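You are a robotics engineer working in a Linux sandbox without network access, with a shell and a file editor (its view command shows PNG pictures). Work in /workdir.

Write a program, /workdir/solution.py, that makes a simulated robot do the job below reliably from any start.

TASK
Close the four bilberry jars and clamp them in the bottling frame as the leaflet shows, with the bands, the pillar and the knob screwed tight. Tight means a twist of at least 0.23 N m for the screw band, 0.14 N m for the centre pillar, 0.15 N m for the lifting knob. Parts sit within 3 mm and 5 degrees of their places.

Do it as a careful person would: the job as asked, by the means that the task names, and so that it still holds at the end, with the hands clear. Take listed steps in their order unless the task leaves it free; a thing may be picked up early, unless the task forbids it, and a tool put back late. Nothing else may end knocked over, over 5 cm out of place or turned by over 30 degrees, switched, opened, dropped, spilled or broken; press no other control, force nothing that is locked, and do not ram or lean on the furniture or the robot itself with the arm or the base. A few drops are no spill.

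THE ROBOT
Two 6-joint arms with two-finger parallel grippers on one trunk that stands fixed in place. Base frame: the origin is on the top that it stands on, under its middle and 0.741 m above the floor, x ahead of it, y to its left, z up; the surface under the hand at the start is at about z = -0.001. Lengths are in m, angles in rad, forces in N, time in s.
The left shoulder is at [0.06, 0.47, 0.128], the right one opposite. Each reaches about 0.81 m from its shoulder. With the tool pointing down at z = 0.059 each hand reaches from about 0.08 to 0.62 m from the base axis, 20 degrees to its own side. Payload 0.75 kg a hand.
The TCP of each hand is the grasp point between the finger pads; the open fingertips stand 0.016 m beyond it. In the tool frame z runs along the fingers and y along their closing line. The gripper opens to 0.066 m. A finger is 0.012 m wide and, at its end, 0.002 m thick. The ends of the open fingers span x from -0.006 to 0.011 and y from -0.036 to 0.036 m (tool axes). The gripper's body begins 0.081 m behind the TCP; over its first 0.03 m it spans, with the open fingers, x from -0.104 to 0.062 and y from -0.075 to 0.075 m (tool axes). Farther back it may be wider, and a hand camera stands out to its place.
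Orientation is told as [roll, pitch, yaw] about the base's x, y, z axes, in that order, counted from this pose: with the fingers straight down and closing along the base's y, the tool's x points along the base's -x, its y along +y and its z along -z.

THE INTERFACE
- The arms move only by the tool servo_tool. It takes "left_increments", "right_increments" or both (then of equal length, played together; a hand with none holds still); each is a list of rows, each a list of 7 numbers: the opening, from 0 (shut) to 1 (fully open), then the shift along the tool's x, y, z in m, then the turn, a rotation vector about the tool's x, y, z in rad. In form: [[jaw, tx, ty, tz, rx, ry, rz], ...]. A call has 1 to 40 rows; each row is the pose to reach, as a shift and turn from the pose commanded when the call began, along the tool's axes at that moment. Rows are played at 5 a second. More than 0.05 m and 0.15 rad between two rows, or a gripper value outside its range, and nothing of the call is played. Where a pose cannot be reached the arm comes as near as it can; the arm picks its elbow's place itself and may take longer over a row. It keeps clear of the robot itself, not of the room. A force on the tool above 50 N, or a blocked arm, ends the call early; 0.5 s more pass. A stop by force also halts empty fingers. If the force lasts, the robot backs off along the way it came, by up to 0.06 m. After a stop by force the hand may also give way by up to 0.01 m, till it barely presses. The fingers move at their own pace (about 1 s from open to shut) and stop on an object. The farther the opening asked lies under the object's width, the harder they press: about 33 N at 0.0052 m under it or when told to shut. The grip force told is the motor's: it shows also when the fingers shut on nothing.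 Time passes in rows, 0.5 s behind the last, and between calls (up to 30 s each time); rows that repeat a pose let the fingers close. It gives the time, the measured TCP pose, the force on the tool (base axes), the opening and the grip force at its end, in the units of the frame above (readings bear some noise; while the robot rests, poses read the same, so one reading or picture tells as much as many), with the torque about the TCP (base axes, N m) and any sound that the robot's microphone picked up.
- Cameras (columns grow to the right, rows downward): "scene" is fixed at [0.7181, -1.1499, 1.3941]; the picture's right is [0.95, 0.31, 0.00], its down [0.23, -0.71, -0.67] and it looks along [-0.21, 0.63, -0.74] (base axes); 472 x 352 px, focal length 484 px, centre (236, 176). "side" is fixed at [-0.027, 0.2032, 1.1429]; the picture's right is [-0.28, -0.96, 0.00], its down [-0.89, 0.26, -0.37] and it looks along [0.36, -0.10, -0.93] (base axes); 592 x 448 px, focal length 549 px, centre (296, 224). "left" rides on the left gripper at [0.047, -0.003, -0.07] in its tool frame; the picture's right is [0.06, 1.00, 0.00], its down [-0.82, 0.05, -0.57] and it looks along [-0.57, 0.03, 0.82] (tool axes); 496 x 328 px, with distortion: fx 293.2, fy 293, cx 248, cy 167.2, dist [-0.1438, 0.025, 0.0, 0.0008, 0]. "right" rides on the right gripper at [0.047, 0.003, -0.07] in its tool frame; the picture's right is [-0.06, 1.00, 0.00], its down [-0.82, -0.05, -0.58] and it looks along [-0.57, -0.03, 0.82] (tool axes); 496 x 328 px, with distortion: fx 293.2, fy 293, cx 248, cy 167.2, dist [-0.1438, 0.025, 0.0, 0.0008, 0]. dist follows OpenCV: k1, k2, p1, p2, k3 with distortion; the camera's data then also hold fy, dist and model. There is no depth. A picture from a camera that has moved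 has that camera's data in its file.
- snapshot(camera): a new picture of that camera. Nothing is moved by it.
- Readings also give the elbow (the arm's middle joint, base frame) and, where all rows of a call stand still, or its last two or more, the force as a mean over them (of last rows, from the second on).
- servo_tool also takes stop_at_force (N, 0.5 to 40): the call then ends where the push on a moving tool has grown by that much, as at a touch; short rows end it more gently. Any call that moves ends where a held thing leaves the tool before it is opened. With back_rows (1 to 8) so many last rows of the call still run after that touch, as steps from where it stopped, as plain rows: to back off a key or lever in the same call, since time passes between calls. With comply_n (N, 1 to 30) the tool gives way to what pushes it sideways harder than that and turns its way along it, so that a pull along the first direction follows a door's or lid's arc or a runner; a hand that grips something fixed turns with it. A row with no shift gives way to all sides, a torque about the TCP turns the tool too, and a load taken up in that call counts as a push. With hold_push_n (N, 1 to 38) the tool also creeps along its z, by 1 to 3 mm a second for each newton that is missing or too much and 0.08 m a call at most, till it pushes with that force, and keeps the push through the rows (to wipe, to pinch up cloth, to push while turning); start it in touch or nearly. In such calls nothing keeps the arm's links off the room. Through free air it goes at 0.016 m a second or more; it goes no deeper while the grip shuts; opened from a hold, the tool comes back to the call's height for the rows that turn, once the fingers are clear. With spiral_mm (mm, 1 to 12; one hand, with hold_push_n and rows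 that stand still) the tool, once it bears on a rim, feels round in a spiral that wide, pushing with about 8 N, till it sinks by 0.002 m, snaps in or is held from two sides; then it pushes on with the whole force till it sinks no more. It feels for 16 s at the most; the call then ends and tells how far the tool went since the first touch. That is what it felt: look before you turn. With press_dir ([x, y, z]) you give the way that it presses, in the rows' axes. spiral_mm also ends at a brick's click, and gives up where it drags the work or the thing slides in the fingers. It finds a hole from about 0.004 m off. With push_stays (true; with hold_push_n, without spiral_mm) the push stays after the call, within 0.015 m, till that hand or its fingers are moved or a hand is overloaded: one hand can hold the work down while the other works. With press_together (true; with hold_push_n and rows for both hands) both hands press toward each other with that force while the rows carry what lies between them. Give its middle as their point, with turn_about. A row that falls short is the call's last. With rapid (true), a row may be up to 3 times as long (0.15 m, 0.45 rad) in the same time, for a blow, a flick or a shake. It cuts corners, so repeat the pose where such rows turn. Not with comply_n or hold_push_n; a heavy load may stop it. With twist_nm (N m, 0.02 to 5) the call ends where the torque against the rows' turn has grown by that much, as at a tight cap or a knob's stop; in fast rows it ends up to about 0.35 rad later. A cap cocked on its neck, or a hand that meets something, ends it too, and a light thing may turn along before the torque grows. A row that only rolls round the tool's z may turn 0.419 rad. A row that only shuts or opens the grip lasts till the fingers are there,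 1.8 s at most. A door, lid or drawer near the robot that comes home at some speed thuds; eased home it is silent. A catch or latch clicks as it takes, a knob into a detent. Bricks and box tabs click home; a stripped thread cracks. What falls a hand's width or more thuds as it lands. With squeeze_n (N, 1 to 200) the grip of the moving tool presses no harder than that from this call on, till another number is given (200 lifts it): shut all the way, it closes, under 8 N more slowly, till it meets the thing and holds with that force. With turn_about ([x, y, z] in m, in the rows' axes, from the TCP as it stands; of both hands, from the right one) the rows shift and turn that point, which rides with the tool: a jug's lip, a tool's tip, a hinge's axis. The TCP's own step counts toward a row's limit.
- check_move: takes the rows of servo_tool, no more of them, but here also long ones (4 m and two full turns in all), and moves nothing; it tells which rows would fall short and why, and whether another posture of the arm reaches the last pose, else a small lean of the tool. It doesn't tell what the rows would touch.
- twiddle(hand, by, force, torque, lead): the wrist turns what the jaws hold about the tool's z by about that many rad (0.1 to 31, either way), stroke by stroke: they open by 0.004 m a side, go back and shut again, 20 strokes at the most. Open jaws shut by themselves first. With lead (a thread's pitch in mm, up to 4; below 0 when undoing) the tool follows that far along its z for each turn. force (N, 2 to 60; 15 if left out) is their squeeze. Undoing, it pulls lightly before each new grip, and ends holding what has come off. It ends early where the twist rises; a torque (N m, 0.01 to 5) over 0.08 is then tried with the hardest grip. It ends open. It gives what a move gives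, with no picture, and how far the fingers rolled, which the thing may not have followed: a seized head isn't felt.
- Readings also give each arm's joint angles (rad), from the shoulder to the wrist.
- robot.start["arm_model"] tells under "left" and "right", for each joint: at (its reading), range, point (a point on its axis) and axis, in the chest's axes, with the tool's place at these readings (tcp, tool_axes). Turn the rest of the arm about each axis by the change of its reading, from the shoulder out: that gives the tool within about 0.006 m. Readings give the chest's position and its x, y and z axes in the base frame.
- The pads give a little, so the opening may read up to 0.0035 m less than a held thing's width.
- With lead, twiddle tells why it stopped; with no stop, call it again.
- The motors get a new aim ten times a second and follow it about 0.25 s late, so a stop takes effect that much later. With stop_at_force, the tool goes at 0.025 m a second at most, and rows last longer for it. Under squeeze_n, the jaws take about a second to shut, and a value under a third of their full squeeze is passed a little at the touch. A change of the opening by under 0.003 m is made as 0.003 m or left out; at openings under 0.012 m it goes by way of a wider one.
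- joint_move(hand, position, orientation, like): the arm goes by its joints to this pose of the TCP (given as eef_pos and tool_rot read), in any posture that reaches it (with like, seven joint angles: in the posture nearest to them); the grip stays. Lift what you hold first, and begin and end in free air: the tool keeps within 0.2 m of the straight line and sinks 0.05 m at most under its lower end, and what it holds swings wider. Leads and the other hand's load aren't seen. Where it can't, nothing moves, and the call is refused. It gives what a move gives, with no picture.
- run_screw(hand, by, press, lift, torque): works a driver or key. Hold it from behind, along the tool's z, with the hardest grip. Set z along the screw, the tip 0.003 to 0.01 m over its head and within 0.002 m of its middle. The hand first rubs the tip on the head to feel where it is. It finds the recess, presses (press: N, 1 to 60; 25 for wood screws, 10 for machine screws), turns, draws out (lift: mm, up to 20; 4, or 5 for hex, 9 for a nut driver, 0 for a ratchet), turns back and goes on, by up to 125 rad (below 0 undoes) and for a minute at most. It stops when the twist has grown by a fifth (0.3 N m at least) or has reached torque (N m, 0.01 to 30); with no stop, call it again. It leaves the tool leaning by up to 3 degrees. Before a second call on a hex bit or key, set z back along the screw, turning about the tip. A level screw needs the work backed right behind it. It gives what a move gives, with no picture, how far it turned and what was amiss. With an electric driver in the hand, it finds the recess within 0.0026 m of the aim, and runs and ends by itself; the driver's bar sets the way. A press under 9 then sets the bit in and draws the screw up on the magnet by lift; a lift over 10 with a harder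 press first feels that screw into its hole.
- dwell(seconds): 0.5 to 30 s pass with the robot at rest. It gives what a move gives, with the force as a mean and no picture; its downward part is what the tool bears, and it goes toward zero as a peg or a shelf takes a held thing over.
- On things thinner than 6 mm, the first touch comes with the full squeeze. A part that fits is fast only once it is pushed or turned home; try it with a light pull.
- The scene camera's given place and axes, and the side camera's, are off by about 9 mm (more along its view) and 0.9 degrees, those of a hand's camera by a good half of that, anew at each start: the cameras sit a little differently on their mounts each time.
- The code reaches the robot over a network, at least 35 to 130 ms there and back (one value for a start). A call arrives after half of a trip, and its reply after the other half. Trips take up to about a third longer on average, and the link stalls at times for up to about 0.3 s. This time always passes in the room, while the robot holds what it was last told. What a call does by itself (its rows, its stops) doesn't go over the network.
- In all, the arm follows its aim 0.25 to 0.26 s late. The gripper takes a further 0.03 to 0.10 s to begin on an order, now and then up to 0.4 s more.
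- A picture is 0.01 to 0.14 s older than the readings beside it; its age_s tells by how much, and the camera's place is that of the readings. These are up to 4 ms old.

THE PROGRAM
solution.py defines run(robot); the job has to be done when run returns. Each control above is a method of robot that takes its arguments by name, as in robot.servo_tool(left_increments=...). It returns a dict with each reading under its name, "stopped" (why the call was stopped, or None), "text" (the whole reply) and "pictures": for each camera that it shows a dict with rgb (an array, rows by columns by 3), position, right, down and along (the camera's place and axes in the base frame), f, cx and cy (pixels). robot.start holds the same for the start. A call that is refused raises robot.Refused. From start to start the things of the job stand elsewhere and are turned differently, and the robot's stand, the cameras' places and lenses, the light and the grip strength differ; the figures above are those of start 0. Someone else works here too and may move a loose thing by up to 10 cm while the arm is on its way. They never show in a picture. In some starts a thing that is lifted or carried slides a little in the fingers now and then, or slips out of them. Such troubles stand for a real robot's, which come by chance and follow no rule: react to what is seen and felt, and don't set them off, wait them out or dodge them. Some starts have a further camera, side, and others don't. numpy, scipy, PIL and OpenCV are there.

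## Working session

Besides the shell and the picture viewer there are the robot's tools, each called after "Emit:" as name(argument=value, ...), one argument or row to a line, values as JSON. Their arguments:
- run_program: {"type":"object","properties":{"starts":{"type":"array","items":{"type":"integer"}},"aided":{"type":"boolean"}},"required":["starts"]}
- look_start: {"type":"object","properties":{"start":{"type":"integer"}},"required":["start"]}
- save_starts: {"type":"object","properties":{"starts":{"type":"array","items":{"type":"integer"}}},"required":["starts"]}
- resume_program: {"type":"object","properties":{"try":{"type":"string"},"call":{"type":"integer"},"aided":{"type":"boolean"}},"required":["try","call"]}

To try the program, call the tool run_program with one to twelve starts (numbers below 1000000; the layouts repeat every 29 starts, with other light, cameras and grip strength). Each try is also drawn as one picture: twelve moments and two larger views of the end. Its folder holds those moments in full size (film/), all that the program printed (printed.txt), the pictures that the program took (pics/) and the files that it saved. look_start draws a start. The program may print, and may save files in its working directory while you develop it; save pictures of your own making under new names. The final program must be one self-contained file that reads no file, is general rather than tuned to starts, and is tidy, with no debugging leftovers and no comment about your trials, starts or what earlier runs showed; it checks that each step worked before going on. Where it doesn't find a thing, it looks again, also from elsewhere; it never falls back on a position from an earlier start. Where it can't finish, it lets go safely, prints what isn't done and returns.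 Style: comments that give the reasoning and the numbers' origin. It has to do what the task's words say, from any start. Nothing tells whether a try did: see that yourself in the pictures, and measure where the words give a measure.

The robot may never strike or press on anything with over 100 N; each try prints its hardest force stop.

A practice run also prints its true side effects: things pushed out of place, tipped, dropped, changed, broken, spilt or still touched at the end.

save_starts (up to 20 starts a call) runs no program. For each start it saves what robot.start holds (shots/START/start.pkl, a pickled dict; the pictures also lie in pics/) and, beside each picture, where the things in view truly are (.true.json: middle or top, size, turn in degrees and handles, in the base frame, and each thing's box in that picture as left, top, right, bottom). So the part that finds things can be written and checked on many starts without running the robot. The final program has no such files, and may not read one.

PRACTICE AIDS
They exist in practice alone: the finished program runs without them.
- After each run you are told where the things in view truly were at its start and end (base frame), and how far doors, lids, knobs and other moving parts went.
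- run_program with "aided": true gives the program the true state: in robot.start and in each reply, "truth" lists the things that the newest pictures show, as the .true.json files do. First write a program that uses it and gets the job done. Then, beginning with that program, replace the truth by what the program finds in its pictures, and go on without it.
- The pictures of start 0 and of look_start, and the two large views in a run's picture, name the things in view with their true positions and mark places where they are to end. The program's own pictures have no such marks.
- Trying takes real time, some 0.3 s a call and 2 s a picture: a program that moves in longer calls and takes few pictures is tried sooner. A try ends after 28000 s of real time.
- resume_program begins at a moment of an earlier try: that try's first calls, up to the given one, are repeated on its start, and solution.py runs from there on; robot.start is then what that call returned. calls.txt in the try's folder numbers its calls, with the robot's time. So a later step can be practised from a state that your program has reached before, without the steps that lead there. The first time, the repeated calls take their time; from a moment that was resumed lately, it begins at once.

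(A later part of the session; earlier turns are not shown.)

```bash
cd /workdir && wc -l src/*.py x/*.py && cat src/a_geom.py src/b_arm.py
```

```text
  147 src/a_geom.py
  280 src/b_arm.py
  122 src/c_shapes.py
  174 src/d_view.py
   69 src/e_calib.py
   84 src/f_find.py
  140 src/g_scene.py
   94 src/h_plan.py
   93 src/i_job.py
   82 x/base0.py
   59 x/dev.py
   26 x/e1.py
   29 x/e2.py
   20 x/e3.py
   15 x/e4.py
   18 x/e5.py
   52 x/e6.py
    3 x/r.py
   47 x/vis0.py
 1554 total
"""Closes four bilberry jars and clamps them in the bottling frame.

The leaflet's order is kept: jars, sealing rings, glass discs, screw bands, centre pillar,
keeper plate, lifting knob.

The arms' readings are off by degrees and the fits are about a millimetre wide, so the hand
cameras do the measuring:
  1. Both hands look over the table. Those pictures find the parts and the free room, and
     they calibrate each arm (joint offsets, sag, camera mount) and the table's height.
  2. Each part is looked at again from close by before it is taken, then in the fingers
     together with the frame before it is set in, and once more after it is let go.
Lengths are in m, angles in rad, forces in N.
"""
import itertools
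from collections import namedtuple

import cv2
import numpy as np
from scipy import ndimage
from scipy.optimize import lsq_linear
from scipy.spatial.transform import Rotation


class Trouble(Exception):
    """A step did not work; the message says which and how."""


# ----------------------------------------------------------------------------------------
# Geometry and kinematics
# ----------------------------------------------------------------------------------------

UP = np.array([0.0, 0.0, 1.0])
DOWN = np.diag([-1.0, 1.0, -1.0])  # the tool's axes at roll = pitch = yaw = 0


def rotation(vector):
    return Rotation.from_rotvec(np.reshape(vector, (-1, 3))).as_matrix().reshape(np.shape(vector) + (3,))


def rotation_vector(matrix):
    return Rotation.from_matrix(matrix).as_rotvec()


def about_z(angle):
    return rotation(np.multiply.outer(angle, [0.0, 0.0, 1.0]))


def about_y(angle):
    return rotation(np.multiply.outer(angle, [0.0, 1.0, 0.0]))


def wrap(angle, period=2 * np.pi):
    return (angle + period / 2) % period - period / 2


def norm(vectors):
    return np.linalg.norm(vectors, axis=-1)


def unit(vectors):
    return vectors / np.maximum(norm(vectors), 1e-12)[..., None]


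def bearing(vector):
    return np.arctan2(vector[..., 1], vector[..., 0])


def carried(offset):
    """Turns a shift and turn about one point into the same motion about a point `offset` away."""
    matrix = np.eye(6)
    matrix[:3, 3:] = np.cross(np.eye(3), offset).T
    return matrix


def tool_axes(yaw, lean=0.0):
    """Fingers down, closing line level; with lean > 0 they point ahead, along the yaw."""
    return about_z(yaw) @ about_y(-lean) @ DOWN


def yaw_of(axes):
    return np.arctan2(-axes[0, 1], axes[1, 1])


class Links:
    """One arm's kinematics, in angles of its own that are alike for both arms: waist,
    shoulder (0 upright), elbow (0 straight), forearm roll, wrist pitch, wrist roll."""

    REAL = [0, 1, 3, 4, 5, 6]  # the third of the seven readings belongs to no joint

    def __init__(self, model, chest):
        points = np.array(model["point"])[self.REAL] + chest
        self.shoulder, elbow, wrist = points[1], points[2], points[4]
        upper, fore = elbow - self.shoulder, wrist - elbow
        hand = np.array(model["tcp"]) + chest - wrist
        self.lengths = norm(np.array([upper, fore, hand]))
        axes = np.array(model["axis"])[self.REAL]
        self.signs = np.sign([axes[0, 2], 1, 1, axes[3] @ fore, 1, axes[5] @ hand])
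        # The upper arm is cranked: it is not upright when the shoulder reads zero.
        crank = np.arctan2(upper @ np.cross(axes[1], UP), upper[2]) - model["at"][1]
        self.zero = np.array([0, crank, -crank, 0, 0, 0])
        self.low, self.high = np.sort([self.angles(end) for end in np.transpose(model["range"])], 0)

    def angles(self, readings):
        return np.array(readings)[self.REAL] * self.signs + self.zero

    def chain(self, angles):
        """The elbow, the wrist, the TCP, the tool's axes and the six joints' axes."""
        a = np.moveaxis(np.asarray(angles), -1, 0)
        waist = about_z(a[0])
        fore = waist @ about_y(a[1] + a[2])
        rolled = fore @ about_z(a[3])
        tool = rolled @ about_y(a[4]) @ about_z(a[5])
        elbow = self.shoulder + self.lengths[0] * (waist @ about_y(a[1]))[..., 2]
        wrist = elbow + self.lengths[1] * fore[..., 2]
        tcp = wrist + self.lengths[2] * tool[..., 2]
        axes = [waist[..., 2], waist[..., 1], waist[..., 1], fore[..., 2], rolled[..., 1], tool[..., 2]]
        return elbow, wrist, tcp, tool, np.stack(axes, -2)

    def pose(self, angles):
        return self.chain(angles)[2:4]

    def jacobian(self, angles):
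        """Shift of the TCP and turn of the tool (rows) for each joint (columns)."""
        elbow, wrist, tcp, _, axes = self.chain(angles)
        pivots = np.array([self.shoulder, self.shoulder, elbow, wrist, wrist, wrist])
        return np.vstack([np.cross(axes, tcp - pivots).T, axes.T])

    def levers(self, angles):
        """Gravity's lever at each joint, the weight taken to sit in the gripper's body."""
        elbow, wrist, tcp, _, axes = self.chain(angles)
        pivots = np.array([self.shoulder, self.shoulder, elbow, wrist, wrist, wrist])
        return -np.cross(axes, (wrist + tcp) / 2 - pivots)[:, 2]

    def solve(self, tcp, axes):
        """The elbow-up angles for poses; out of reach, the elbow comes out straight."""
        upper, fore, hand = self.lengths
        wrist = tcp - hand * axes[..., 2] - self.shoulder
        waist = bearing(wrist)
        elbow = np.arccos(np.clip((norm(wrist) ** 2 - upper**2 - fore**2) / (2 * upper * fore), -1, 1))
        shoulder = np.arctan2(norm(wrist[..., :2]), wrist[..., 2]) - np.arctan2(
            fore * np.sin(elbow), upper + fore * np.cos(elbow))
        rest = np.swapaxes(about_z(waist) @ about_y(shoulder + elbow), -1, -2) @ axes
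        return np.stack([waist, shoulder, elbow, np.arctan2(rest[..., 1, 2], rest[..., 0, 2]),
                         np.arccos(np.clip(rest[..., 2, 2], -1, 1)),
                         np.arctan2(rest[..., 2, 1], -rest[..., 2, 0])], -1)


# ----------------------------------------------------------------------------------------
# Moving an arm
# ----------------------------------------------------------------------------------------

OPEN = 0.066  # the gripper's full opening
TIP = 0.016  # the fingertips stand this far beyond the TCP


class Lag:
    """How far a joint's command has to lie beyond the angle at which it is to rest.

    Gravity pulls each joint below its command and friction holds it back against the way it
    last went; at the stretched shoulder the two ways lie 0.045 rad (25 mm) apart. The first
    guesses below are this kind of arm's; a Kalman filter for each joint rescales them from
    every free move and keeps a drifting rest, which also takes up a load's weight.
    """

    SAG = np.array([0, -0.057, -0.016, 0, 0, 0])  # rad per m of gravity's lever
    PLAY = np.array([0.003, 0.009, 0.008, 0.003, 0.006, 0.003])  # half of friction's band
    PLAY_PER_LEVER = np.array([0, 0.026, 0, 0, 0, 0])
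    SCATTER = 0.004  # of the place where a joint comes to rest

    def __init__(self):
        self.state = np.tile([0.0, 1.0, 1.0], (6, 1))  # rest, factor of SAG, factor of PLAY
        self.spread = np.tile(np.diag([0.002**2, 0.3**2, 0.4**2]), (6, 1, 1))

    def terms(self, levers, way):
        play = self.PLAY + self.PLAY_PER_LEVER * abs(levers)
        return np.stack([np.ones(6), self.SAG * levers, way * play], 1)

    def expected(self, levers, way):
        return (self.terms(levers, way) * self.state).sum(1)

    def loosen(self, by):
        self.spread[:, 0, 0] += np.square(by)

    def learn(self, levers, way, lag, moved):
        self.loosen((self.SAG != 0) * min(0.0005 + 0.01 * abs(moved).max(), 0.002) + 0.0002)
        terms = self.terms(levers, way)
        for j in np.flatnonzero((abs(way) > 0.99) & (moved * way > 0.002)):
            pull = self.spread[j] @ terms[j]
            gain = pull / (terms[j] @ pull + self.SCATTER**2)
            self.state[j] += gain * np.clip(lag[j] - terms[j] @ self.state[j], -0.015, 0.015)
            self.spread[j] -= np.outer(gain, pull)


class Arm:
    """One arm. Poses given to it and read from it are true ones, as far as calibrated."""

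    def __init__(self, robot, name):
        self.robot, self.name = robot, name
        self.links = Links(robot.start["arm_model"][name], np.array(robot.start["chest position"]))
        self.side = np.sign(self.links.shoulder[1])
        # The joints' offsets (6), the foot's shift and turn (6), the camera's shift and turn (6).
        self.errors = np.zeros(18)
        self.lag, self.way = Lag(), np.zeros(6)
        self.opening, self.squeeze = OPEN, None
        self.read(robot.start)
        self.command = self.read_pose
        self.command_known = False
        picture = robot.start["pictures"][name]
        tcp, axes = self.read_pose
        camera = np.column_stack([picture[axis] for axis in ("right", "down", "along")])
        self.told_mount = axes.T @ (picture["position"] - tcp), rotation(rotation_vector(axes.T @ camera))

    def read(self, reply):
        def value(key):
            return np.array(reply[f"{self.name}_{key}"])

        self.read_pose = value("eef_pos"), Rotation.from_euler("xyz", value("tool_rot")).as_matrix() @ DOWN
        self.angles = self.links.angles(value("joint angles"))
        self.force, self.moment = value("wrist_force"), value("moment")
        self.width, self.grip = float(value("gripper_width")), float(value("grasp_force"))

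    def true_pose(self, angles, read_pose):
        """The pose reading is finer than the angles, so it is corrected, not replaced."""
        (ideal, real), (ideal_axes, real_axes) = self.links.pose([angles, angles + self.errors[:6]])
        shoulder, tilt = self.links.shoulder, rotation(self.errors[9:12])
        return (shoulder + self.errors[6:9] + tilt @ (read_pose[0] + real - ideal - shoulder),
                tilt @ real_axes @ ideal_axes.T @ read_pose[1])

    @property
    def tcp(self):
        return self.true_pose(self.angles, self.read_pose)[0]

    @property
    def axes(self):
        return self.true_pose(self.angles, self.read_pose)[1]

    @property
    def tool(self):
        return Thing(None, self.tcp, self.axes)

    def mount(self):
        """The camera's place and axes in the tool frame."""
        return self.told_mount[0] + self.errors[12:15], rotation(self.errors[15:]) @ self.told_mount[1]

    def bearing_to(self, point):
        return bearing(point[:2] - self.links.shoulder[:2])

    def angles_for(self, tcp, axes):
        """The readings at which the tool truly has this pose."""
        shoulder, tilt = self.links.shoulder, rotation(self.errors[9:12])
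        return self.links.solve(shoulder + (tcp - shoulder - self.errors[6:9]) @ tilt, tilt.T @ axes) - self.errors[:6]

    def reaches(self, tcp, axes):
        """Whether poses lie inside the joints' ranges, with elbow and wrist not quite straight."""
        angles = self.angles_for(tcp, axes)
        inside = ((angles > self.links.low + 0.05) & (angles < self.links.high - 0.05)).all(-1)
        return inside & (angles[..., 2] + min(self.errors[2], 0) > 0.15) & (angles[..., 4] > 0.3)

    def within_reach(self, tcp, axes, elbow=0.3):
        """The place drawn toward the shoulder, as far as it takes to keep the elbow this bent."""
        upper, fore, hand = self.links.lengths
        wrist = tcp - hand * axes[..., 2] - self.links.shoulder - self.errors[6:9]
        most = np.sqrt(upper**2 + fore**2 + 2 * upper * fore * np.cos(elbow) - wrist[..., 2] ** 2)
        return tcp - unit(wrist * [1, 1, 0]) * np.maximum(norm(wrist[..., :2]) - most, 0)[..., None]

    def polar_pose(self, inward, radius, height, lean=0.0, turn=0.0):
        """A pose told from the shoulder; its angles count toward the other arm."""
        angle = -self.side * inward
        place = self.links.shoulder * [1, 1, 0] + [radius * np.cos(angle), radius * np.sin(angle), height]
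        return place, tool_axes(angle - self.side * turn, lean)

    def play(self, poses, **options):
        """Commands raw poses as rows. Returns why the robot stopped early, or None."""
        if self.squeeze:
            options["squeeze_n"] = self.squeeze
        for first in range(0, len(poses), 40):
            part = poses[first:first + 40]
            place, axes = self.command
            rows = [[float(np.clip(self.opening / OPEN, 0, 1)), *(axes.T @ (p - place)).tolist(),
                     *rotation_vector(axes.T @ a).tolist()] for p, a in part]
            reply = self.robot.servo_tool(**{f"{self.name}_increments": rows}, **options)
            self.read(reply)
            if reply["stopped"]:
                # After a stop the robot commands about the pose that it has reached.
                self.command, self.command_known = self.read_pose, False
                return reply["stopped"]
            self.command = part[-1]
        return None

    def follow(self, path, free=True, extra=0.0, **options):
        """Goes through joint readings, each commanded ahead by its lag and by `extra`."""
        begin = before = self.angles
        poses = [self.command]
        for angles in path:
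            self.way = np.clip(self.way + (angles - before) / 0.001, -1, 1)
            before = angles
            command = angles + self.lag.expected(self.links.levers(angles), self.way) + extra
            command[2] = max(command[2], 0.08)  # a straight elbow could flip over
            poses += between(poses[-1], self.links.pose(command), 0.048, 0.145)
        stopped = self.play(poses[1:] + poses[-1:], **options)
        if free and not stopped:
            self.lag.learn(self.links.levers(self.angles), self.way, command - self.angles, self.angles - begin)
        return stopped

    def nudge(self, changes, **options):
        """Moves the joints by small changes. Whatever lag or push they have now is kept."""
        lag = self.links.solve(*self.command) - self.angles
        return self.follow(self.angles + changes, False, lag - self.lag.expected(self.links.levers(self.angles), self.way),
                           **options)

    def motion_at(self, point):
        """How each joint shifts a point of the tool (given in the tool frame) and turns it."""
        return carried(self.axes @ point) @ self.links.jacobian(self.angles + self.errors[:6])

    def creep(self, tcp, axes, point, step=0.002):
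        """A short, exact move, which brings `point` of the tool where this pose has it.

        If it can be helped, no joint with much friction turns back, for that would miss by a
        millimetre or two; the wrist makes up for it, at the price of a slight tilt.
        """
        weights = np.array([1, 1, 0.5, 0.012, 0.012, 0.012])
        miss = np.concatenate([tcp + axes @ point - self.tool.at(point), rotation_vector(axes @ self.axes.T)])
        sticky, free = np.array([0, 1, 1, 0, 1, 0]) * self.way, np.array([1e-6, 1, 1, 1, 1, 1])
        onward = lsq_linear(weights[:, None] * self.motion_at(point), weights * miss,
                            (-free * (sticky <= 0), free * (sticky >= 0)), "bvls", 1e-14)
        change = onward.x if norm(onward.fun) < MM else np.linalg.solve(self.motion_at(point), miss)
        rows = int(norm(miss[:3]) / step) + 1
        return self.nudge(np.arange(1, rows + 1)[:, None] / rows * change)

    def sway(self, point, offsets):
        """Moves a point of the tool through level offsets from where it is, by the wrist alone."""
        commands = np.tile(self.links.solve(*self.command), (len(offsets), 1))
        commands[:, 3:] = ((self.angles + self.lag.expected(self.links.levers(self.angles), 0))[3:]
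                           + offsets * [1, 1, 0] @ np.linalg.inv(self.motion_at(point)[[0, 1, 5], 3:]).T)
        self.way[3:] = 0
        return self.play([self.links.pose(command) for command in [*commands, commands[-1]]])

    def stir(self, point, aim, radius, rows):
        """Lets a point of the tool spiral in on `aim`, which shakes the wrist free of its friction."""
        spiral = np.linspace(radius, 0, rows)[:, None] * about_z(np.arange(rows) * 0.6 * np.pi)[..., 0]
        return self.sway(point, aim - self.tool.at(point) + spiral)

    def centre(self, point, aim, within=0.0005):
        """Brings a point of the tool to where `lower` will take it on to `aim`.

        The joints stick and slip in steps of some 1.5 mm, but a spiral from twice that ends
        within about 0.5 mm; a worse one is done again.
        """
        self.command = self.resting_command()
        for _ in range(5):
            here, descent = self.tool.at(point), self.motion_at(point)[:3, 1]
            start = aim + descent * (here - aim)[2] / descent[2]
            if norm(start - here) < within:
                break
            self.stir(point, start, 0.0028, 8)

    def lower(self, point, height):
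        """Lowers a point of the tool to a height, or till it bears on something with some 5 N.

        The shoulder alone moves. The other joints rest in their friction, so the way is exact.
        """
        lever, push = -self.motion_at(point)[2, 1], 0.0
        shoulder = np.eye(6)[1]
        for _ in range(6):
            before = self.tool.at(point)[2]
            step = min(before - height, 0.012)
            if step < 0.0008 or push > 0.005:
                break
            self.way = shoulder.copy()
            self.follow(self.angles + np.linspace(0, step / lever, int(step / 0.003) + 2)[:, None] * shoulder,
                        False, push / lever * shoulder)
            push += step - (before - self.tool.at(point)[2])

    def go(self, poses, **options):
        return self.follow([self.angles_for(*pose) for pose in poses], **options)

    def line(self, tcp, axes, step=0.02, **options):
        """Goes straight to a pose, by `step` in each fifth of a second."""
        return self.go(between((self.tcp, self.axes), (tcp, axes), step, 0.13), **options)

    def arc(self, start, end):
        """The way between two poses round the shoulder, on which no joint passes its end."""
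        places, axes = (np.array(pair) for pair in zip(start, end))
        angles, offsets = self.angles_for(places, axes), places - self.links.shoulder
        polar = np.column_stack([bearing(offsets), norm(offsets[:, :2]), offsets[:, 2]])
        yaws = angles[:, 0] - angles[:, 5]
        tilts = about_z(-yaws) @ axes
        tilting = rotation_vector(tilts[1] @ tilts[0].T)
        length = norm((polar[1] - polar[0]) * [polar[:, 1].max(), 1, 1])
        count = int(max(length / 0.035, (abs(yaws[1] - yaws[0]) + norm(tilting)) / 0.13)) + 1
        poses = []
        for share in np.arange(1, count + 1) / count:
            angle, radius, height = polar[0] + share * (polar[1] - polar[0])
            place = self.links.shoulder + [radius * np.cos(angle), radius * np.sin(angle), height]
            poses.append((place, about_z(yaws[0] + share * (yaws[1] - yaws[0])) @ rotation(share * tilting) @ tilts[0]))
        return poses

    def fix_command(self):
        """Rows count from the commanded pose, which no reading tells; a joint move sets it."""
        place, axes = self.links.pose(self.angles + self.lag.expected(self.links.levers(self.angles), 0))
        try:
            reply = self.robot.joint_move(hand=self.name, position=place.tolist(),
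                                          orientation=Rotation.from_matrix(axes @ DOWN).as_euler("xyz").tolist())
        except self.robot.Refused:
            self.lag.loosen(0.005)
            return
        self.read(reply)
        self.command_known = not reply["stopped"]
        self.command = (place, axes) if self.command_known else self.read_pose

    def relax(self):
        """Commands each joint to the middle of friction's band, where it neither pushes nor creeps."""
        self.way = np.zeros(6)
        self.follow([self.angles], free=False)

    def set_fingers(self, opening, squeeze=None):
        self.opening, self.squeeze = opening, squeeze or self.squeeze
        self.play([self.command] * 2)


def between(start, end, step, turn):
    """Evenly spaced poses after `start` up to `end`, no farther apart than step and turn."""
    shift, turning = end[0] - start[0], rotation_vector(start[1].T @ end[1])
    count = int(max(norm(shift) / step, norm(turning) / turn)) + 1
    return [(start[0] + s * shift, start[1] @ rotation(s * turning)) for s in np.arange(1, count + 1) / count]
```

```bash
cd /workdir && cat src/c_shapes.py src/d_view.py
```

```text
# ----------------------------------------------------------------------------------------
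# The parts' shapes
# ----------------------------------------------------------------------------------------

MM = 0.001
NEAR, FAR, WHOLE = 1, -1, 0  # the half of a rim that shows as an edge, seen from the camera


def circle(radius, count=40):
    """Points of an outline (mm) and their outward normals."""
    normals = about_z(np.arange(count) * 2 * np.pi / count)[:, :2, 0]
    return radius * normals, normals


def flats(half, length, count, sides=4, middle=(0, 0)):
    """The same for the straight stretches of a regular polygon."""
    turns = about_z(np.arange(sides) * 2 * np.pi / sides)[:, None, :2]
    points = half * turns[..., 0] + np.linspace(-0.5, 0.5, count)[:, None] * length * turns[..., 1]
    return points.reshape(-1, 2) + middle, np.repeat(turns[:, 0, :, 0], count, 0)


def rounded_square(half, corner):
    points, normals = circle(corner)
    return points + (half - corner) * np.sign(normals.round(6)), normals


class Shape:
    """A kind of part, told in mm from the middle of its top face.

    `rims` are (outline, depth under the top, visible half); `walls` are (outline, from depth,
    to depth) and give the two upright edges of the silhouette. As an obstacle it is a prism
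    of this `width` and `height` with rounded corners; a stud may stand `above` it.
    """

    def __init__(self, name, width, height, rims=(), walls=(), sides=0, corner=None, above=0):
        self.name, self.rims, self.walls, self.sides = name, rims, walls, sides
        self.width, self.height, self.above = width * MM, height * MM, above * MM
        self.corner = corner * MM if corner else self.width / 2

    def edges(self, eye):
        """Points on the edges that show from `eye`, and the edges' directions there."""
        points, tangents = [], []
        for (outline, normals), depth, half in self.rims:
            facing = (unit(eye[:2] / MM - outline) * normals).sum(1)
            shown = (facing * half > 0.1) | (half == WHOLE)
            points.append(np.column_stack([outline, np.full(len(outline), -depth)])[shown])
            tangents.append(np.cross(UP, np.pad(normals, [(0, 0), (0, 1)]))[shown])
        for (outline, _), upper, lower in self.walls:
            if norm(eye[:2] / MM) > 1.3 * norm(outline).max():
                aside = wrap(bearing(eye[:2] / MM - outline) - bearing(eye))
                for corner in outline[[aside.argmin(), aside.argmax()]]:
                    depths = np.arange(upper + 2, lower - 1, 4)
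                    points.append(np.column_stack([np.tile(corner, (len(depths), 1)), -depths]))
                    tangents.append(np.tile(UP, (len(depths), 1)))
        return np.vstack(points) * MM, np.vstack(tangents)


# The sizes are read off close pictures of the parts.
POCKETS = [(x, y) for x in (-56, 56) for y in (-56, 56)]
FRAME = Shape("bottling frame", 200, 32, sides=4, corner=2,
              rims=[(flats(100, 190, 32), 0, WHOLE), (flats(100, 170, 8), 28, NEAR)]
              + [(flats(26.6, 46, 8, middle=pocket), 0.3, WHOLE) for pocket in POCKETS])
JAR = Shape("jar", 52, 81, sides=4, corner=11.5,
            rims=[(circle(16.8), 0.5, WHOLE), (circle(22.5), 4, FAR), (circle(16.6), 11.7, FAR),
                  (circle(24.5), 16.4, NEAR), (flats(26, 26, 8), 79, NEAR), (flats(22.8, 30, 8), 76.3, NEAR),
                  (flats(25.8, 28, 6), 26, FAR)],
            walls=[(rounded_square(26, 11.5), 28, 76), (rounded_square(22.7, 6.5), 28, 76)])
RING = Shape("sealing ring", 47, 3.5,
             rims=[(circle(23.65), 0, FAR), (circle(23.6), 3.4, NEAR), (circle(19.6), 0.2, WHOLE)])
DISC = Shape("glass disc", 46, 12, rims=[(circle(23.25), 0.4, FAR), (circle(22.9), 5.3, NEAR)])
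BAND = Shape("screw band", 53, 20, rims=[(circle(25.4), 0.2, FAR), (circle(17.55), 0, WHOLE)],
             walls=[(circle(25.75), 0, 20)])
PILLAR = Shape("centre pillar", 22, 62, sides=6, above=33,
               rims=[(flats(11.1, 8, 4, 6), 0, WHOLE), (flats(11.1, 8, 4, 6), 62, NEAR), (circle(3.3, 12), -33, FAR)],
               walls=[(flats(11.1, 12.8, 2, 6), 0, 62), (circle(3.5), -30, -2)])
PLATE = Shape("keeper plate", 176, 22,
              rims=[(circle(13.8), 0.3, WHOLE), (circle(4.1, 16), 0, WHOLE), (circle(88, 80), 19, WHOLE)])
KNOB = Shape("lifting knob", 38, 25,
             rims=[(circle(18.6), 0.7, FAR), (circle(18.3), 15.4, NEAR), (circle(17.6), 0, NEAR)],
             walls=[(circle(18.8), 1, 16)])
SPOT = Shape("seat", 1, 1)  # a pocket's floor, or the foot of the frame's stud
RACK = Shape("ring rack", 96, 12)  # the stretch of the rack's board round one peg


class Thing:
    """A part with its pose: the middle of its top face, and its axes."""

    def __init__(self, shape, top, axes=np.eye(3)):
        self.shape, self.top, self.axes = shape, np.array(top, float), axes

    def moved(self, twist):
        return Thing(self.shape, self.top + twist[:3], rotation(twist[3:]) @ self.axes)

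    def at(self, points):
        return self.top + np.asarray(points) @ self.axes.T

    def inside(self, other):
        """Another thing as told from this one."""
        return Thing(other.shape, (other.top - self.top) @ self.axes, self.axes.T @ other.axes)

    def outside(self, other):
        """The reverse of `inside`."""
        return Thing(other.shape, self.at(other.top), self.axes @ other.axes)

    def become(self, other):
        self.top, self.axes = other.top, other.axes

    def gap(self, points):
        """How far points lie beside it, seen from above."""
        straight = self.shape.width / 2 - self.shape.corner
        local = abs((points - self.top)[..., :2] @ self.axes[:2, :2]) - straight
        return norm(np.maximum(local, 0)) + np.minimum(local.max(-1), 0) - self.shape.corner

    def hides(self, points, eye, margin=MM):
        """Whether the lines of sight to these points pass through it."""
        sight, offset = eye - points, (self.top - points)[..., :2]
        heights = self.top[2] + np.array([-self.shape.height, self.shape.above])
        first, last = (np.clip((z - points[..., 2]) / sight[..., 2], 0, 1) for z in heights)
        nearest = np.clip((offset * sight[..., :2]).sum(-1) / (norm(sight[..., :2]) ** 2 + 1e-9), first, last)
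        return (last > first) & (self.gap(points + nearest[..., None] * sight) < margin)


# ----------------------------------------------------------------------------------------
# Measuring in a picture
# ----------------------------------------------------------------------------------------

# The corners of a finger's outline as its camera sees it: tool axes, y from the pad outward.
FINGER = np.array([[15, 15.4, -15], [9, 0.3, 16.8], [-1, -0.1, 15.9], [-18.1, 4.75, -30]]) * MM
EDGE_NOISE = 0.3  # pixels


def sample(image, pixels):
    """The image at fractional pixels, which come as an array of rows."""
    return cv2.remap(image, np.ascontiguousarray(pixels, np.float32), None, cv2.INTER_LINEAR,
                     borderMode=cv2.BORDER_REPLICATE)


class Fingers:
    """The two fingers as a shape that can be looked for, to tell where the camera sits."""

    def __init__(self, width):
        self.outlines = np.array([(FINGER + [0, width / 2, 0]) * [1, side, 1] for side in (1, -1)])

    def edges(self, _eye):
        sides = np.diff(self.outlines, axis=1)[:, :, None]
        points = self.outlines[:, :-1, None] + np.linspace(0.12, 0.88, 12)[:, None] * sides
        return points.reshape(-1, 3), unit(np.broadcast_to(sides, points.shape).reshape(-1, 3))


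class View:
    """A picture of a hand camera, with what its arm read at that moment."""

    def __init__(self, arm, picture):
        self.arm, self.angles, self.read_pose, self.width = arm, arm.angles, arm.read_pose, arm.width
        # The lens data count from a pixel's corner, arrays from its middle.
        self.lens = np.array([[picture["f"], 0, picture["cx"] - 0.5],
                              [0, picture.get("fy", picture["f"]), picture["cy"] - 0.5], [0, 0, 1]])
        self.distortion = np.array(picture.get("dist", np.zeros(5)), float)
        self.image = cv2.GaussianBlur(np.asarray(picture["rgb"], np.float32), (0, 0), 0.7)
        slopes = [cv2.Sobel(self.image, cv2.CV_32F, *order, scale=1 / 8) for order in ((1, 0), (0, 1))]
        squares = (slopes[0] + 1j * slopes[1]) ** 2
        power = abs(squares).sum(2)
        # Twice the angle of each edge's normal, as a vector whose length is 1 on the crest of a
        # clear edge and falls to 0 beside it and in the grain, which the median power measures.
        doubled = squares.sum(2) / (cv2.dilate(power, np.ones((3, 3))) + 6 * np.median(power))
        self.grooves = np.dstack([doubled.real, doubled.imag]).astype(np.float32)
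        self.wobble = np.zeros(6)  # what the calibration leaves of this one pose's error
        self.update()

    def update(self):
        tcp, tool = self.arm.true_pose(self.angles, self.read_pose)
        self.tcp, self.tool = tcp + self.wobble[:3], rotation(self.wobble[3:]) @ tool
        shift, turn = self.arm.mount()
        self.eye, self.axes = self.tcp + self.tool @ shift, self.tool @ turn

    def project(self, points):
        local = (points - self.eye) @ self.axes
        x, y = np.moveaxis(np.clip(local[..., :2] / np.maximum(local[..., 2:], 1e-3), -1.6, 1.6), -1, 0)
        k1, k2, p1, p2, k3 = self.distortion
        r2 = x * x + y * y
        radial = 1 + r2 * (k1 + r2 * (k2 + r2 * k3)) + 2 * (p1 * y + p2 * x)
        return np.stack([x * radial + p2 * r2, y * radial + p1 * r2], -1) * np.diag(self.lens)[:2] + self.lens[:2, 2]

    def rays(self, pixels):
        """Lines of sight in the camera's axes."""
        flat = cv2.undistortPointsIter(pixels.reshape(-1, 1, 2), self.lens, self.distortion, None, None,
                                       (cv2.TERM_CRITERIA_COUNT, 20, 0))
        return unit(np.column_stack([flat[:, 0], np.ones(len(flat))]))

    def shows(self, points, others=()):
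        """Whether points lie in the picture, and neither behind a finger nor behind `others`."""
        pixels = self.project(points)
        shown = ((pixels > 3) & (pixels < np.array(self.image.shape[1::-1]) - 4)).all(-1)
        local, eye = (points - self.tcp) @ self.tool, self.arm.mount()[0]
        sight = unit(local - eye)
        for side, outline in zip((1, -1), Fingers(self.width).outlines - eye):
            outward = side * unit(np.cross(outline[:-1], outline[1:]))
            shown &= (sight @ outward.T > 0.012).any(-1) | (side * local[..., 1] < self.width / 2 - MM)
        for other in others:
            shown &= ~other.hides(points, self.eye)
        return shown

    def normals(self, points, tangents):
        """The pixels of edge points, and the edges' normals in the picture."""
        pixels = self.project(points)
        return pixels, unit(self.project(points + 1e-4 * tangents) - pixels)[..., ::-1] * [1, -1]

    def edges_near(self, pixels, normals, window):
        """For each point the best edge on its normal within `window` pixels, and its clearness."""
        steps = np.arange(-window - 1, window + 1.1, 0.5)
        line, along = pixels[:, None] + steps[:, None] * normals[:, None], normals[:, None, ::-1] * [1, -1]
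        colours = np.mean([sample(self.image, line + k * along) for k in (-1.2, 0, 1.2)], 0)
        slope = norm(colours[:, 2:] - colours[:, :-2])
        before, here, after = slope[:, :-2], slope[:, 1:-1], slope[:, 2:]
        clear = np.maximum(agreement(sample(self.grooves, line[:, 2:-2]), normals[:, None]), 0)
        clear *= (here >= before) & (here > after)
        pick = np.arange(len(line)), (clear * here**0.3 * np.exp(-(steps[2:-2] / window) ** 2)).argmax(1)
        summit = 0.25 * (before - after)[pick] / np.minimum((before - 2 * here + after)[pick], -1e-6)
        return pixels + (steps[2:-2][pick[1]] + np.clip(summit, -0.5, 0.5))[:, None] * normals, clear[pick]


def agreement(grooves, normals):
    """1 on a clear edge with this normal, -1 on one across it, 0 on a plain."""
    x, y = np.moveaxis(normals, -1, 0)
    return grooves[..., 0] * (x * x - y * y) + grooves[..., 1] * 2 * x * y


class Sighting:
    """A shape fitted to the edges of one picture.

    `spread` tells how far the guess may be off: shifts and turns, along `axes`. The result is
    `thing`; `seen` is the share of its edges in view, `support` the share of those found.
    """

    def __init__(self, view, guess, spread, others=(), axes=np.eye(3)):
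        self.view, self.guess, self.others = view, guess, others
        self.freedom = np.kron(np.eye(2), axes) * spread
        self.thing, self.support = guess, 0.0
        self.trace(guess)
        if len(self.points) > 15:
            self.settle(self.search())

    def trace(self, thing):
        points, tangents = thing.shape.edges((self.view.eye - thing.top) @ thing.axes)
        shown = self.view.shows(thing.at(points), self.others)
        self.points, self.tangents, self.seen = points[shown], tangents[shown], shown.mean()

    def search(self):
        """Breeds poses: the best of a random lot have offspring ever nearer to them."""
        view, guess, random = self.view, self.guess, np.random.default_rng(0)
        reach = norm(self.freedom[:3]).max() * view.lens[0, 0] / norm(guess.top - view.eye)
        lot = random.normal(size=(1200, 6))
        lot[0] = 0
        for step in (0.45, 0.25, 0.12, 0.06, 0.02, 0):
            grooves = cv2.GaussianBlur(view.grooves, (0, 0), np.clip(reach * step / 4, 0.5, 4))
            twists, every = lot @ self.freedom.T, 1 + len(self.points) // 90
            turns = np.swapaxes(rotation(twists[:, 3:]) @ guess.axes, 1, 2)
            pixels, normals = view.normals(guess.top + twists[:, None, :3] + self.points[::every] @ turns,
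                                           self.tangents[::every] @ turns)
            match = agreement(sample(grooves, pixels), normals).mean(1)
            best = lot[np.argsort(-match * np.exp(-0.01 * (lot**2).sum(1)))[:20]]
            lot = np.vstack([best, np.repeat(best, 20, 0) + step * random.normal(size=(400, 6))])
            # Round edges outvote the faint ones that tell a jar's turn, so that is tried anew.
            lot[20::3, 5] = random.normal(size=134)
        return best[0]

    def settle(self, state):
        """Least squares on the nearest edges, with ever less patience for strays."""
        for window in (4, 3, 2, 1.5, 1.5):
            self.thing = self.guess.moved(self.freedom @ state)
            self.trace(self.thing)
            if len(self.points) < 8:
                return
            pixels, normals = self.view.normals(self.thing.at(self.points), self.tangents @ self.thing.axes.T)
            found, self.clear = self.view.edges_near(pixels, normals, window)
            # Each edge is kept as the plane through it and the camera.
            self.planes = unit(np.cross(self.view.rays(found), self.view.rays(found + normals[:, ::-1] * [1, -1])))
            for _ in range(3):
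                misses, slopes, weights = self.equations(self.thing, window / 4)
                slopes = slopes @ self.freedom
                state = state - np.linalg.solve((slopes.T * weights) @ slopes + np.eye(6),
                                                (slopes.T * weights) @ misses + state)
                self.thing = self.guess.moved(self.freedom @ state)
        self.support = np.mean((abs(misses) < 0.9) & (self.clear > 0.25))

    def equations(self, thing, patience):
        """How far each edge is missed (pixels), how that changes as the thing moves, and weights."""
        offsets, planes = self.points @ thing.axes.T, self.planes @ self.view.axes.T
        sight = thing.top + offsets - self.view.eye
        planes = planes * (self.view.lens[0, 0] / norm(sight))[:, None]
        misses = (planes * sight).sum(1)
        # Neighbouring points err alike, so four of them count as one.
        weights = self.clear / (1 + (misses / patience) ** 2) / (4 * EDGE_NOISE**2)
        return misses, np.hstack([planes, np.cross(offsets, planes)]), weights
```

```bash
cd /workdir && cat src/g_scene.py src/h_plan.py
```

```text
PARTS = {JAR: 4, RING: 4, DISC: 4, BAND: 4, PILLAR: 1, PLATE: 1, KNOB: 1}
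PEG_TOP = 0.0275  # of a ring on its peg, over the table


def standing(shift, turn=0.0, rise=MM):
    """The spread of a guess for a thing that stands upright."""
    return np.array([shift, shift, rise, 0, 0, turn])


def coloured_share(view, thing):
    """How much of a part's top shows its colour."""
    inner, outer, depth = FACES[thing.shape]
    outline = circle((inner + outer) / 2)[0]
    points = thing.at(np.column_stack([outline, np.full(len(outline), -depth)]) * MM)
    shown = view.shows(points)
    return sample(view.colours.like[thing.shape], view.project(points)[None])[0] @ shown / max(shown.sum(), 1)


class Scene:
    """What is known of the table: the frame, the parts and the room that is free."""

    def __init__(self, arms):
        self.calibration = Calibration(arms)
        self.frame, self.loose, self.fitted, self.rack = None, [], [], []
        self.room = None

    @property
    def table(self):
        return self.calibration.table

    def things(self, but=()):
        return [thing for thing in [self.frame] + self.loose + self.fitted + self.rack if thing and thing not in but]

    def tall(self, but=()):
        return [thing for thing in self.things(but) if thing.shape in (JAR, PILLAR)]

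    def calibrate(self, views):
        """Calibrates one arm on its fingers and on the frame. Tells whether that was found."""
        calibration = self.calibration
        for view in views[1::4]:
            calibration.add_fingers(view)
        self.adjust(views)
        # An uncalibrated camera is up to 6 degrees off, and so some 4 cm at the frame.
        spread = [0.012, 0.012, 0.015, 0.035, 0.035, 0.5]
        for guess, _ in candidates(FRAME, self.table + FRAME.height, views, 3):
            deck = guess.at(FRAME.edges(UP)[0])
            for view in sorted(views, key=lambda view: -view.shows(deck).mean())[:4]:
                first = Sighting(view, guess, spread)
                if first.support > 0.7 and first.seen > 0.5:
                    self.take_frame(first.thing, views)
                    return True
        return False

    def take_frame(self, seen, views):
        if not self.frame:
            self.frame = Thing(FRAME, [*seen.top[:2], self.table + FRAME.height], about_z(yaw_of(seen.axes)))
        # Both arms have to call the same side of the square its front.
        turn = yaw_of(self.frame.axes) - yaw_of(seen.axes)
        guess = Thing(FRAME, seen.top, about_z(turn - wrap(turn, np.pi / 2) + yaw_of(seen.axes)))
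        left = list(views)
        for spread in ([0.015] * 3 + [0.035] * 3, [0.004] * 3 + [0.01] * 3):
            for sighting in [Sighting(view, guess, spread) for view in left]:
                if sighting.support > 0.7 and sighting.seen > 0.3:
                    self.calibration.evidence.append((sighting, self.frame))
                    left.remove(sighting.view)
            self.adjust(views)
            guess = self.frame

    def follow_frame(self, view, others=()):
        """Takes the frame, and all on it, to be where this view shows it."""
        level = Thing(FRAME, [*self.frame.top[:2], self.table + FRAME.height], about_z(yaw_of(self.frame.axes)))
        sighting = Sighting(view, level, [0.002, 0.002, 0.001, 0.003, 0.003, 0.01], [*self.tall(), *others])
        show('frame', sighting)
        if sighting.support > 0.6:
            for thing in self.fitted:
                thing.become(sighting.thing.outside(self.frame.inside(thing)))
            self.frame.become(sighting.thing)
        return sighting.support > 0.6

    def adjust(self, views):
        self.calibration.solve()
        for view in views:
            view.update()

    def confirm(self, guess, views):
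        """Fits a guess in the nearest views. Returns its merit, the thing and the good sightings."""
        others, turns = self.tall(), bool(guess.shape.sides)
        near = sorted((view for view in views if view.shows(guess.top, others)),
                      key=lambda view: norm(view.eye - guess.top))[:5]
        rough = [Sighting(view, guess, standing(0.004, 0.5 * turns), others) for view in near[:3]]
        best = max(rough, key=lambda sighting: sighting.support * min(sighting.seen, 0.8), default=None)
        if not best or best.support < 0.55:
            return 0.0, guess, []
        thing = Thing(guess.shape, [*best.thing.top[:2], guess.top[2]], best.thing.axes)
        sightings = [Sighting(view, thing, standing(0.002, 0.06 * turns), others) for view in near]
        # A drawing or a lid at another height shows at another place in each view.
        merits = [s.support * ramp(norm(s.thing.top - thing.top) / norm(s.view.eye - thing.top), 0.025, 0.012)
                  for s in sightings]
        seen = np.array([s.seen for s in sightings])
        return merits @ seen / (seen.sum() + 0.15), thing, [s for s, m in zip(sightings, merits) if m * s.seen > 0.45]

    def find(self, shape, views, count):
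        """Adds the likeliest parts of a kind that are not known yet; returns their sightings."""
        found = []
        for height in [shape.height] + [PEG_TOP] * (shape is RING):
            for guess, colour in candidates(shape, self.table + height, views, 12):
                if self.vacant(guess) and colour > 0.2:
                    merit, thing, sightings = self.confirm(guess, views)
                    if merit > 0.55:
                        found.append((merit + 0.3 * colour, thing, sightings))
        evidence = []
        for _, thing, sightings in sorted(found, key=lambda entry: -entry[0]):
            if count and self.vacant(thing):
                self.loose.append(thing)
                evidence += [(sighting, thing) for sighting in sightings]
                count -= 1
        return evidence

    def vacant(self, guess):
        return all(thing.gap(guess.top) > 0.005 for thing in self.things(but=self.rack))

    def map_room(self, views):
        """Maps the distance to whatever else stands there: all that is neither table nor a part."""
        table, other = np.zeros((2, *GRID.shape[:2]), bool)
        points = GRID + self.table * UP
        for view in views:
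            shown = view.shows(points)
            bare = sample(cv2.erode(view.colours.table, np.ones((3, 3))), view.project(points)) > 0.5
            table |= shown & bare
            strange = shown & ~bare
            strange[strange] = ~np.any([thing.hides(points[strange], view.eye, 0.01) for thing in self.things()], 0)
            other |= strange
        for thing in self.things():
            table |= thing.gap(points) < 0
        other = ndimage.binary_opening(other & ~table, iterations=2)
        # What no view shows goes with whichever of the two lies nearer.
        taken = ndimage.distance_transform_edt(~other) < ndimage.distance_transform_edt(~table)
        self.room = (ndimage.distance_transform_edt(~taken) - ndimage.distance_transform_edt(taken)) * CELL


# ----------------------------------------------------------------------------------------
# Planning grips and ways
# ----------------------------------------------------------------------------------------

# How deep under a part's top the fingertips take it, its width there, and the squeeze.
Grip = namedtuple("Grip", "depth width squeeze")
GRIPS = {JAR: Grip(0.037, 0.052, 30), RING: Grip(0.013, 0.0453, 200), DISC: Grip(0.007, 0.046, 15),
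         BAND: Grip(0.014, 0.052, 20), PILLAR: Grip(0.016, 0.022, 30), PLATE: Grip(0.015, 0.0276, 33),
         KNOB: Grip(0.013, 0.038, 20)}
TOUCH = {JAR: 0.037, RING: 0.002, DISC: 0.0025, BAND: 0.008, PILLAR: 0.008, PLATE: 0.008, KNOB: 0.007}
PADS = np.array([0.003, 0, TIP])  # midway between the fingertips, in the tool frame
# Points on the open hand: the fingers' tips, middles and roots, the camera, the body's underside.
HAND = np.array([(x, side * y, z) for side in (1, -1)
                 for xs, y, z in [((-6, 11), 36, 16), ((-14, 15), 49, -15), ((-22, 22), 62, -48), ((47, 60), 20, -68)]
                 for x in xs]
                + [(x, y, -81) for x in np.linspace(-104, 62, 7) for y in np.linspace(-75, 75, 6)]) * MM
POLE = 0.03  # the radius of the post in the robot's middle
CRUISE = 0.21  # the TCP's height on long ways: a carried jar then clears the others by 4 cm
YAWS = np.arange(24) * np.pi / 12
LEANS = np.arange(9) * 0.1

Leg = namedtuple("Leg", "cost arm take put target")  # take and put are the tool's axes


def grip_place(part, axes):
    """The TCP's place for gripping a part with these tool axes."""
    touch = TOUCH[part.shape]
    return part.top - touch * part.axes[:, 2] - axes @ (PADS - (GRIPS[part.shape].depth - touch) * UP)


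def crowding(scene, tcp, axes, but=()):
    """A cost for each pose that grows as the hand comes nearer than 25 mm to anything."""
    points = tcp[..., None, :] + HAND @ np.swapaxes(axes, -1, -2)
    cells = np.moveaxis((points - GRID[0, 0])[..., :2] / CELL, -1, 0)
    # The leaflet's stand, the one tall thing near the work, leans back by a quarter.
    gaps = [ndimage.map_coordinates(scene.room, cells, order=1, mode="nearest") + 0.25 * points[..., 2],
            norm(points[..., :2]) - POLE - 0.02]
    gaps += [np.maximum(thing.gap(points), points[..., 2] - thing.top[2] - thing.shape.above)
             for thing in scene.things(but)]
    return ((np.clip(0.025 - np.min(gaps, -1), 0, 0.04) / 0.012) ** 4).sum(0)


def grip_costs(scene, arm, part, axes, but, rise=0.01):
    """How awkward it is to hold a part at its place with each of these axes, and to lift it."""
    tcp = grip_place(part, axes)
    lifted, high = tcp + (rise + 0.04) * UP, tcp + (scene.table + CRUISE - tcp[..., 2:]) * UP
    possible = (arm.reaches(tcp, axes) & arm.reaches(arm.within_reach(high, axes), axes)
                & (norm(arm.within_reach(tcp + rise * UP, axes) - tcp - rise * UP) < 1e-6))
    angles = arm.angles_for(tcp, axes)
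    cost = (crowding(scene, tcp, axes, but) + norm(arm.within_reach(lifted, axes, 0.5) - lifted) / 0.01
            + (np.arccos(-axes[..., 2, 2].clip(-1, 1)) / 0.3) ** 2 + (angles[..., 3] / 0.4) ** 2 + (angles[..., 5] / 2.2) ** 2)
    return np.where(possible, cost, np.inf)


def grip_axes(part, by_flats=True):
    """The tool axes to choose from, by lean and yaw. What has flat sides is taken by two of them."""
    sides = part.shape.sides if by_flats else 0
    yaws = yaw_of(part.axes) + np.pi / 2 + np.arange(sides) * 2 * np.pi / sides if sides else YAWS
    return tool_axes(yaws, LEANS[:, None])


def best_leg(scene, arm, part, target):
    """The easiest way for one arm to carry a part to a target."""
    takes, puts = grip_axes(part), grip_axes(target, part.shape is JAR)
    costs = (grip_costs(scene, arm, part, takes, [part])[:, :, None]
             + grip_costs(scene, arm, target, puts, [part, scene.frame], 0.035 if part.shape in (JAR, PLATE) else 0.02)[:, None, :])
    lean, take, put = np.unravel_index(costs.argmin(), costs.shape)
    return Leg(costs.min(), arm, takes[lean, take], puts[lean, put], target)


def route(scene, arm, tcp, axes):
    """Up, round the shoulder and down; where something is in the way, nearer to the shoulder."""
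    def raised(place, tool):
        return arm.within_reach(place + max(scene.table + CRUISE - place[2], 0) * UP, tool), tool

    def tucked(place, tool, radius):
        offset = (place - arm.links.shoulder) * [1, 1, 0]
        return place - unit(offset) * max(norm(offset) - radius, 0), tool

    def upright(place, tool, start, end):
        heights = np.linspace(start, end, int(abs(end - start) / 0.025) + 2)[1:]
        return [(arm.within_reach(np.array([*place[:2], height]), tool), tool) for height in heights]

    first, last = raised(arm.tcp, arm.axes), raised(tcp, axes)
    ways = []
    for radius in (1, 0.45, 0.38, 0.3, 0.22):
        stops = [first, tucked(*first, radius), tucked(*last, radius), last] if radius < 1 else [first, last]
        way = [(arm.within_reach(*pose), pose[1]) for pair in itertools.pairwise(stops) for pose in arm.arc(*pair)]
        places, tools = (np.array(column) for column in zip(*way))
        ways.append((crowding(scene, places, tools).max() + 100 * (~arm.reaches(places, tools)).any() - radius, way))
    return (upright(arm.tcp, arm.axes, arm.tcp[2], first[0][2]) + min(ways, key=lambda entry: entry[0])[1]
            + upright(tcp, axes, last[0][2], tcp[2]))
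```

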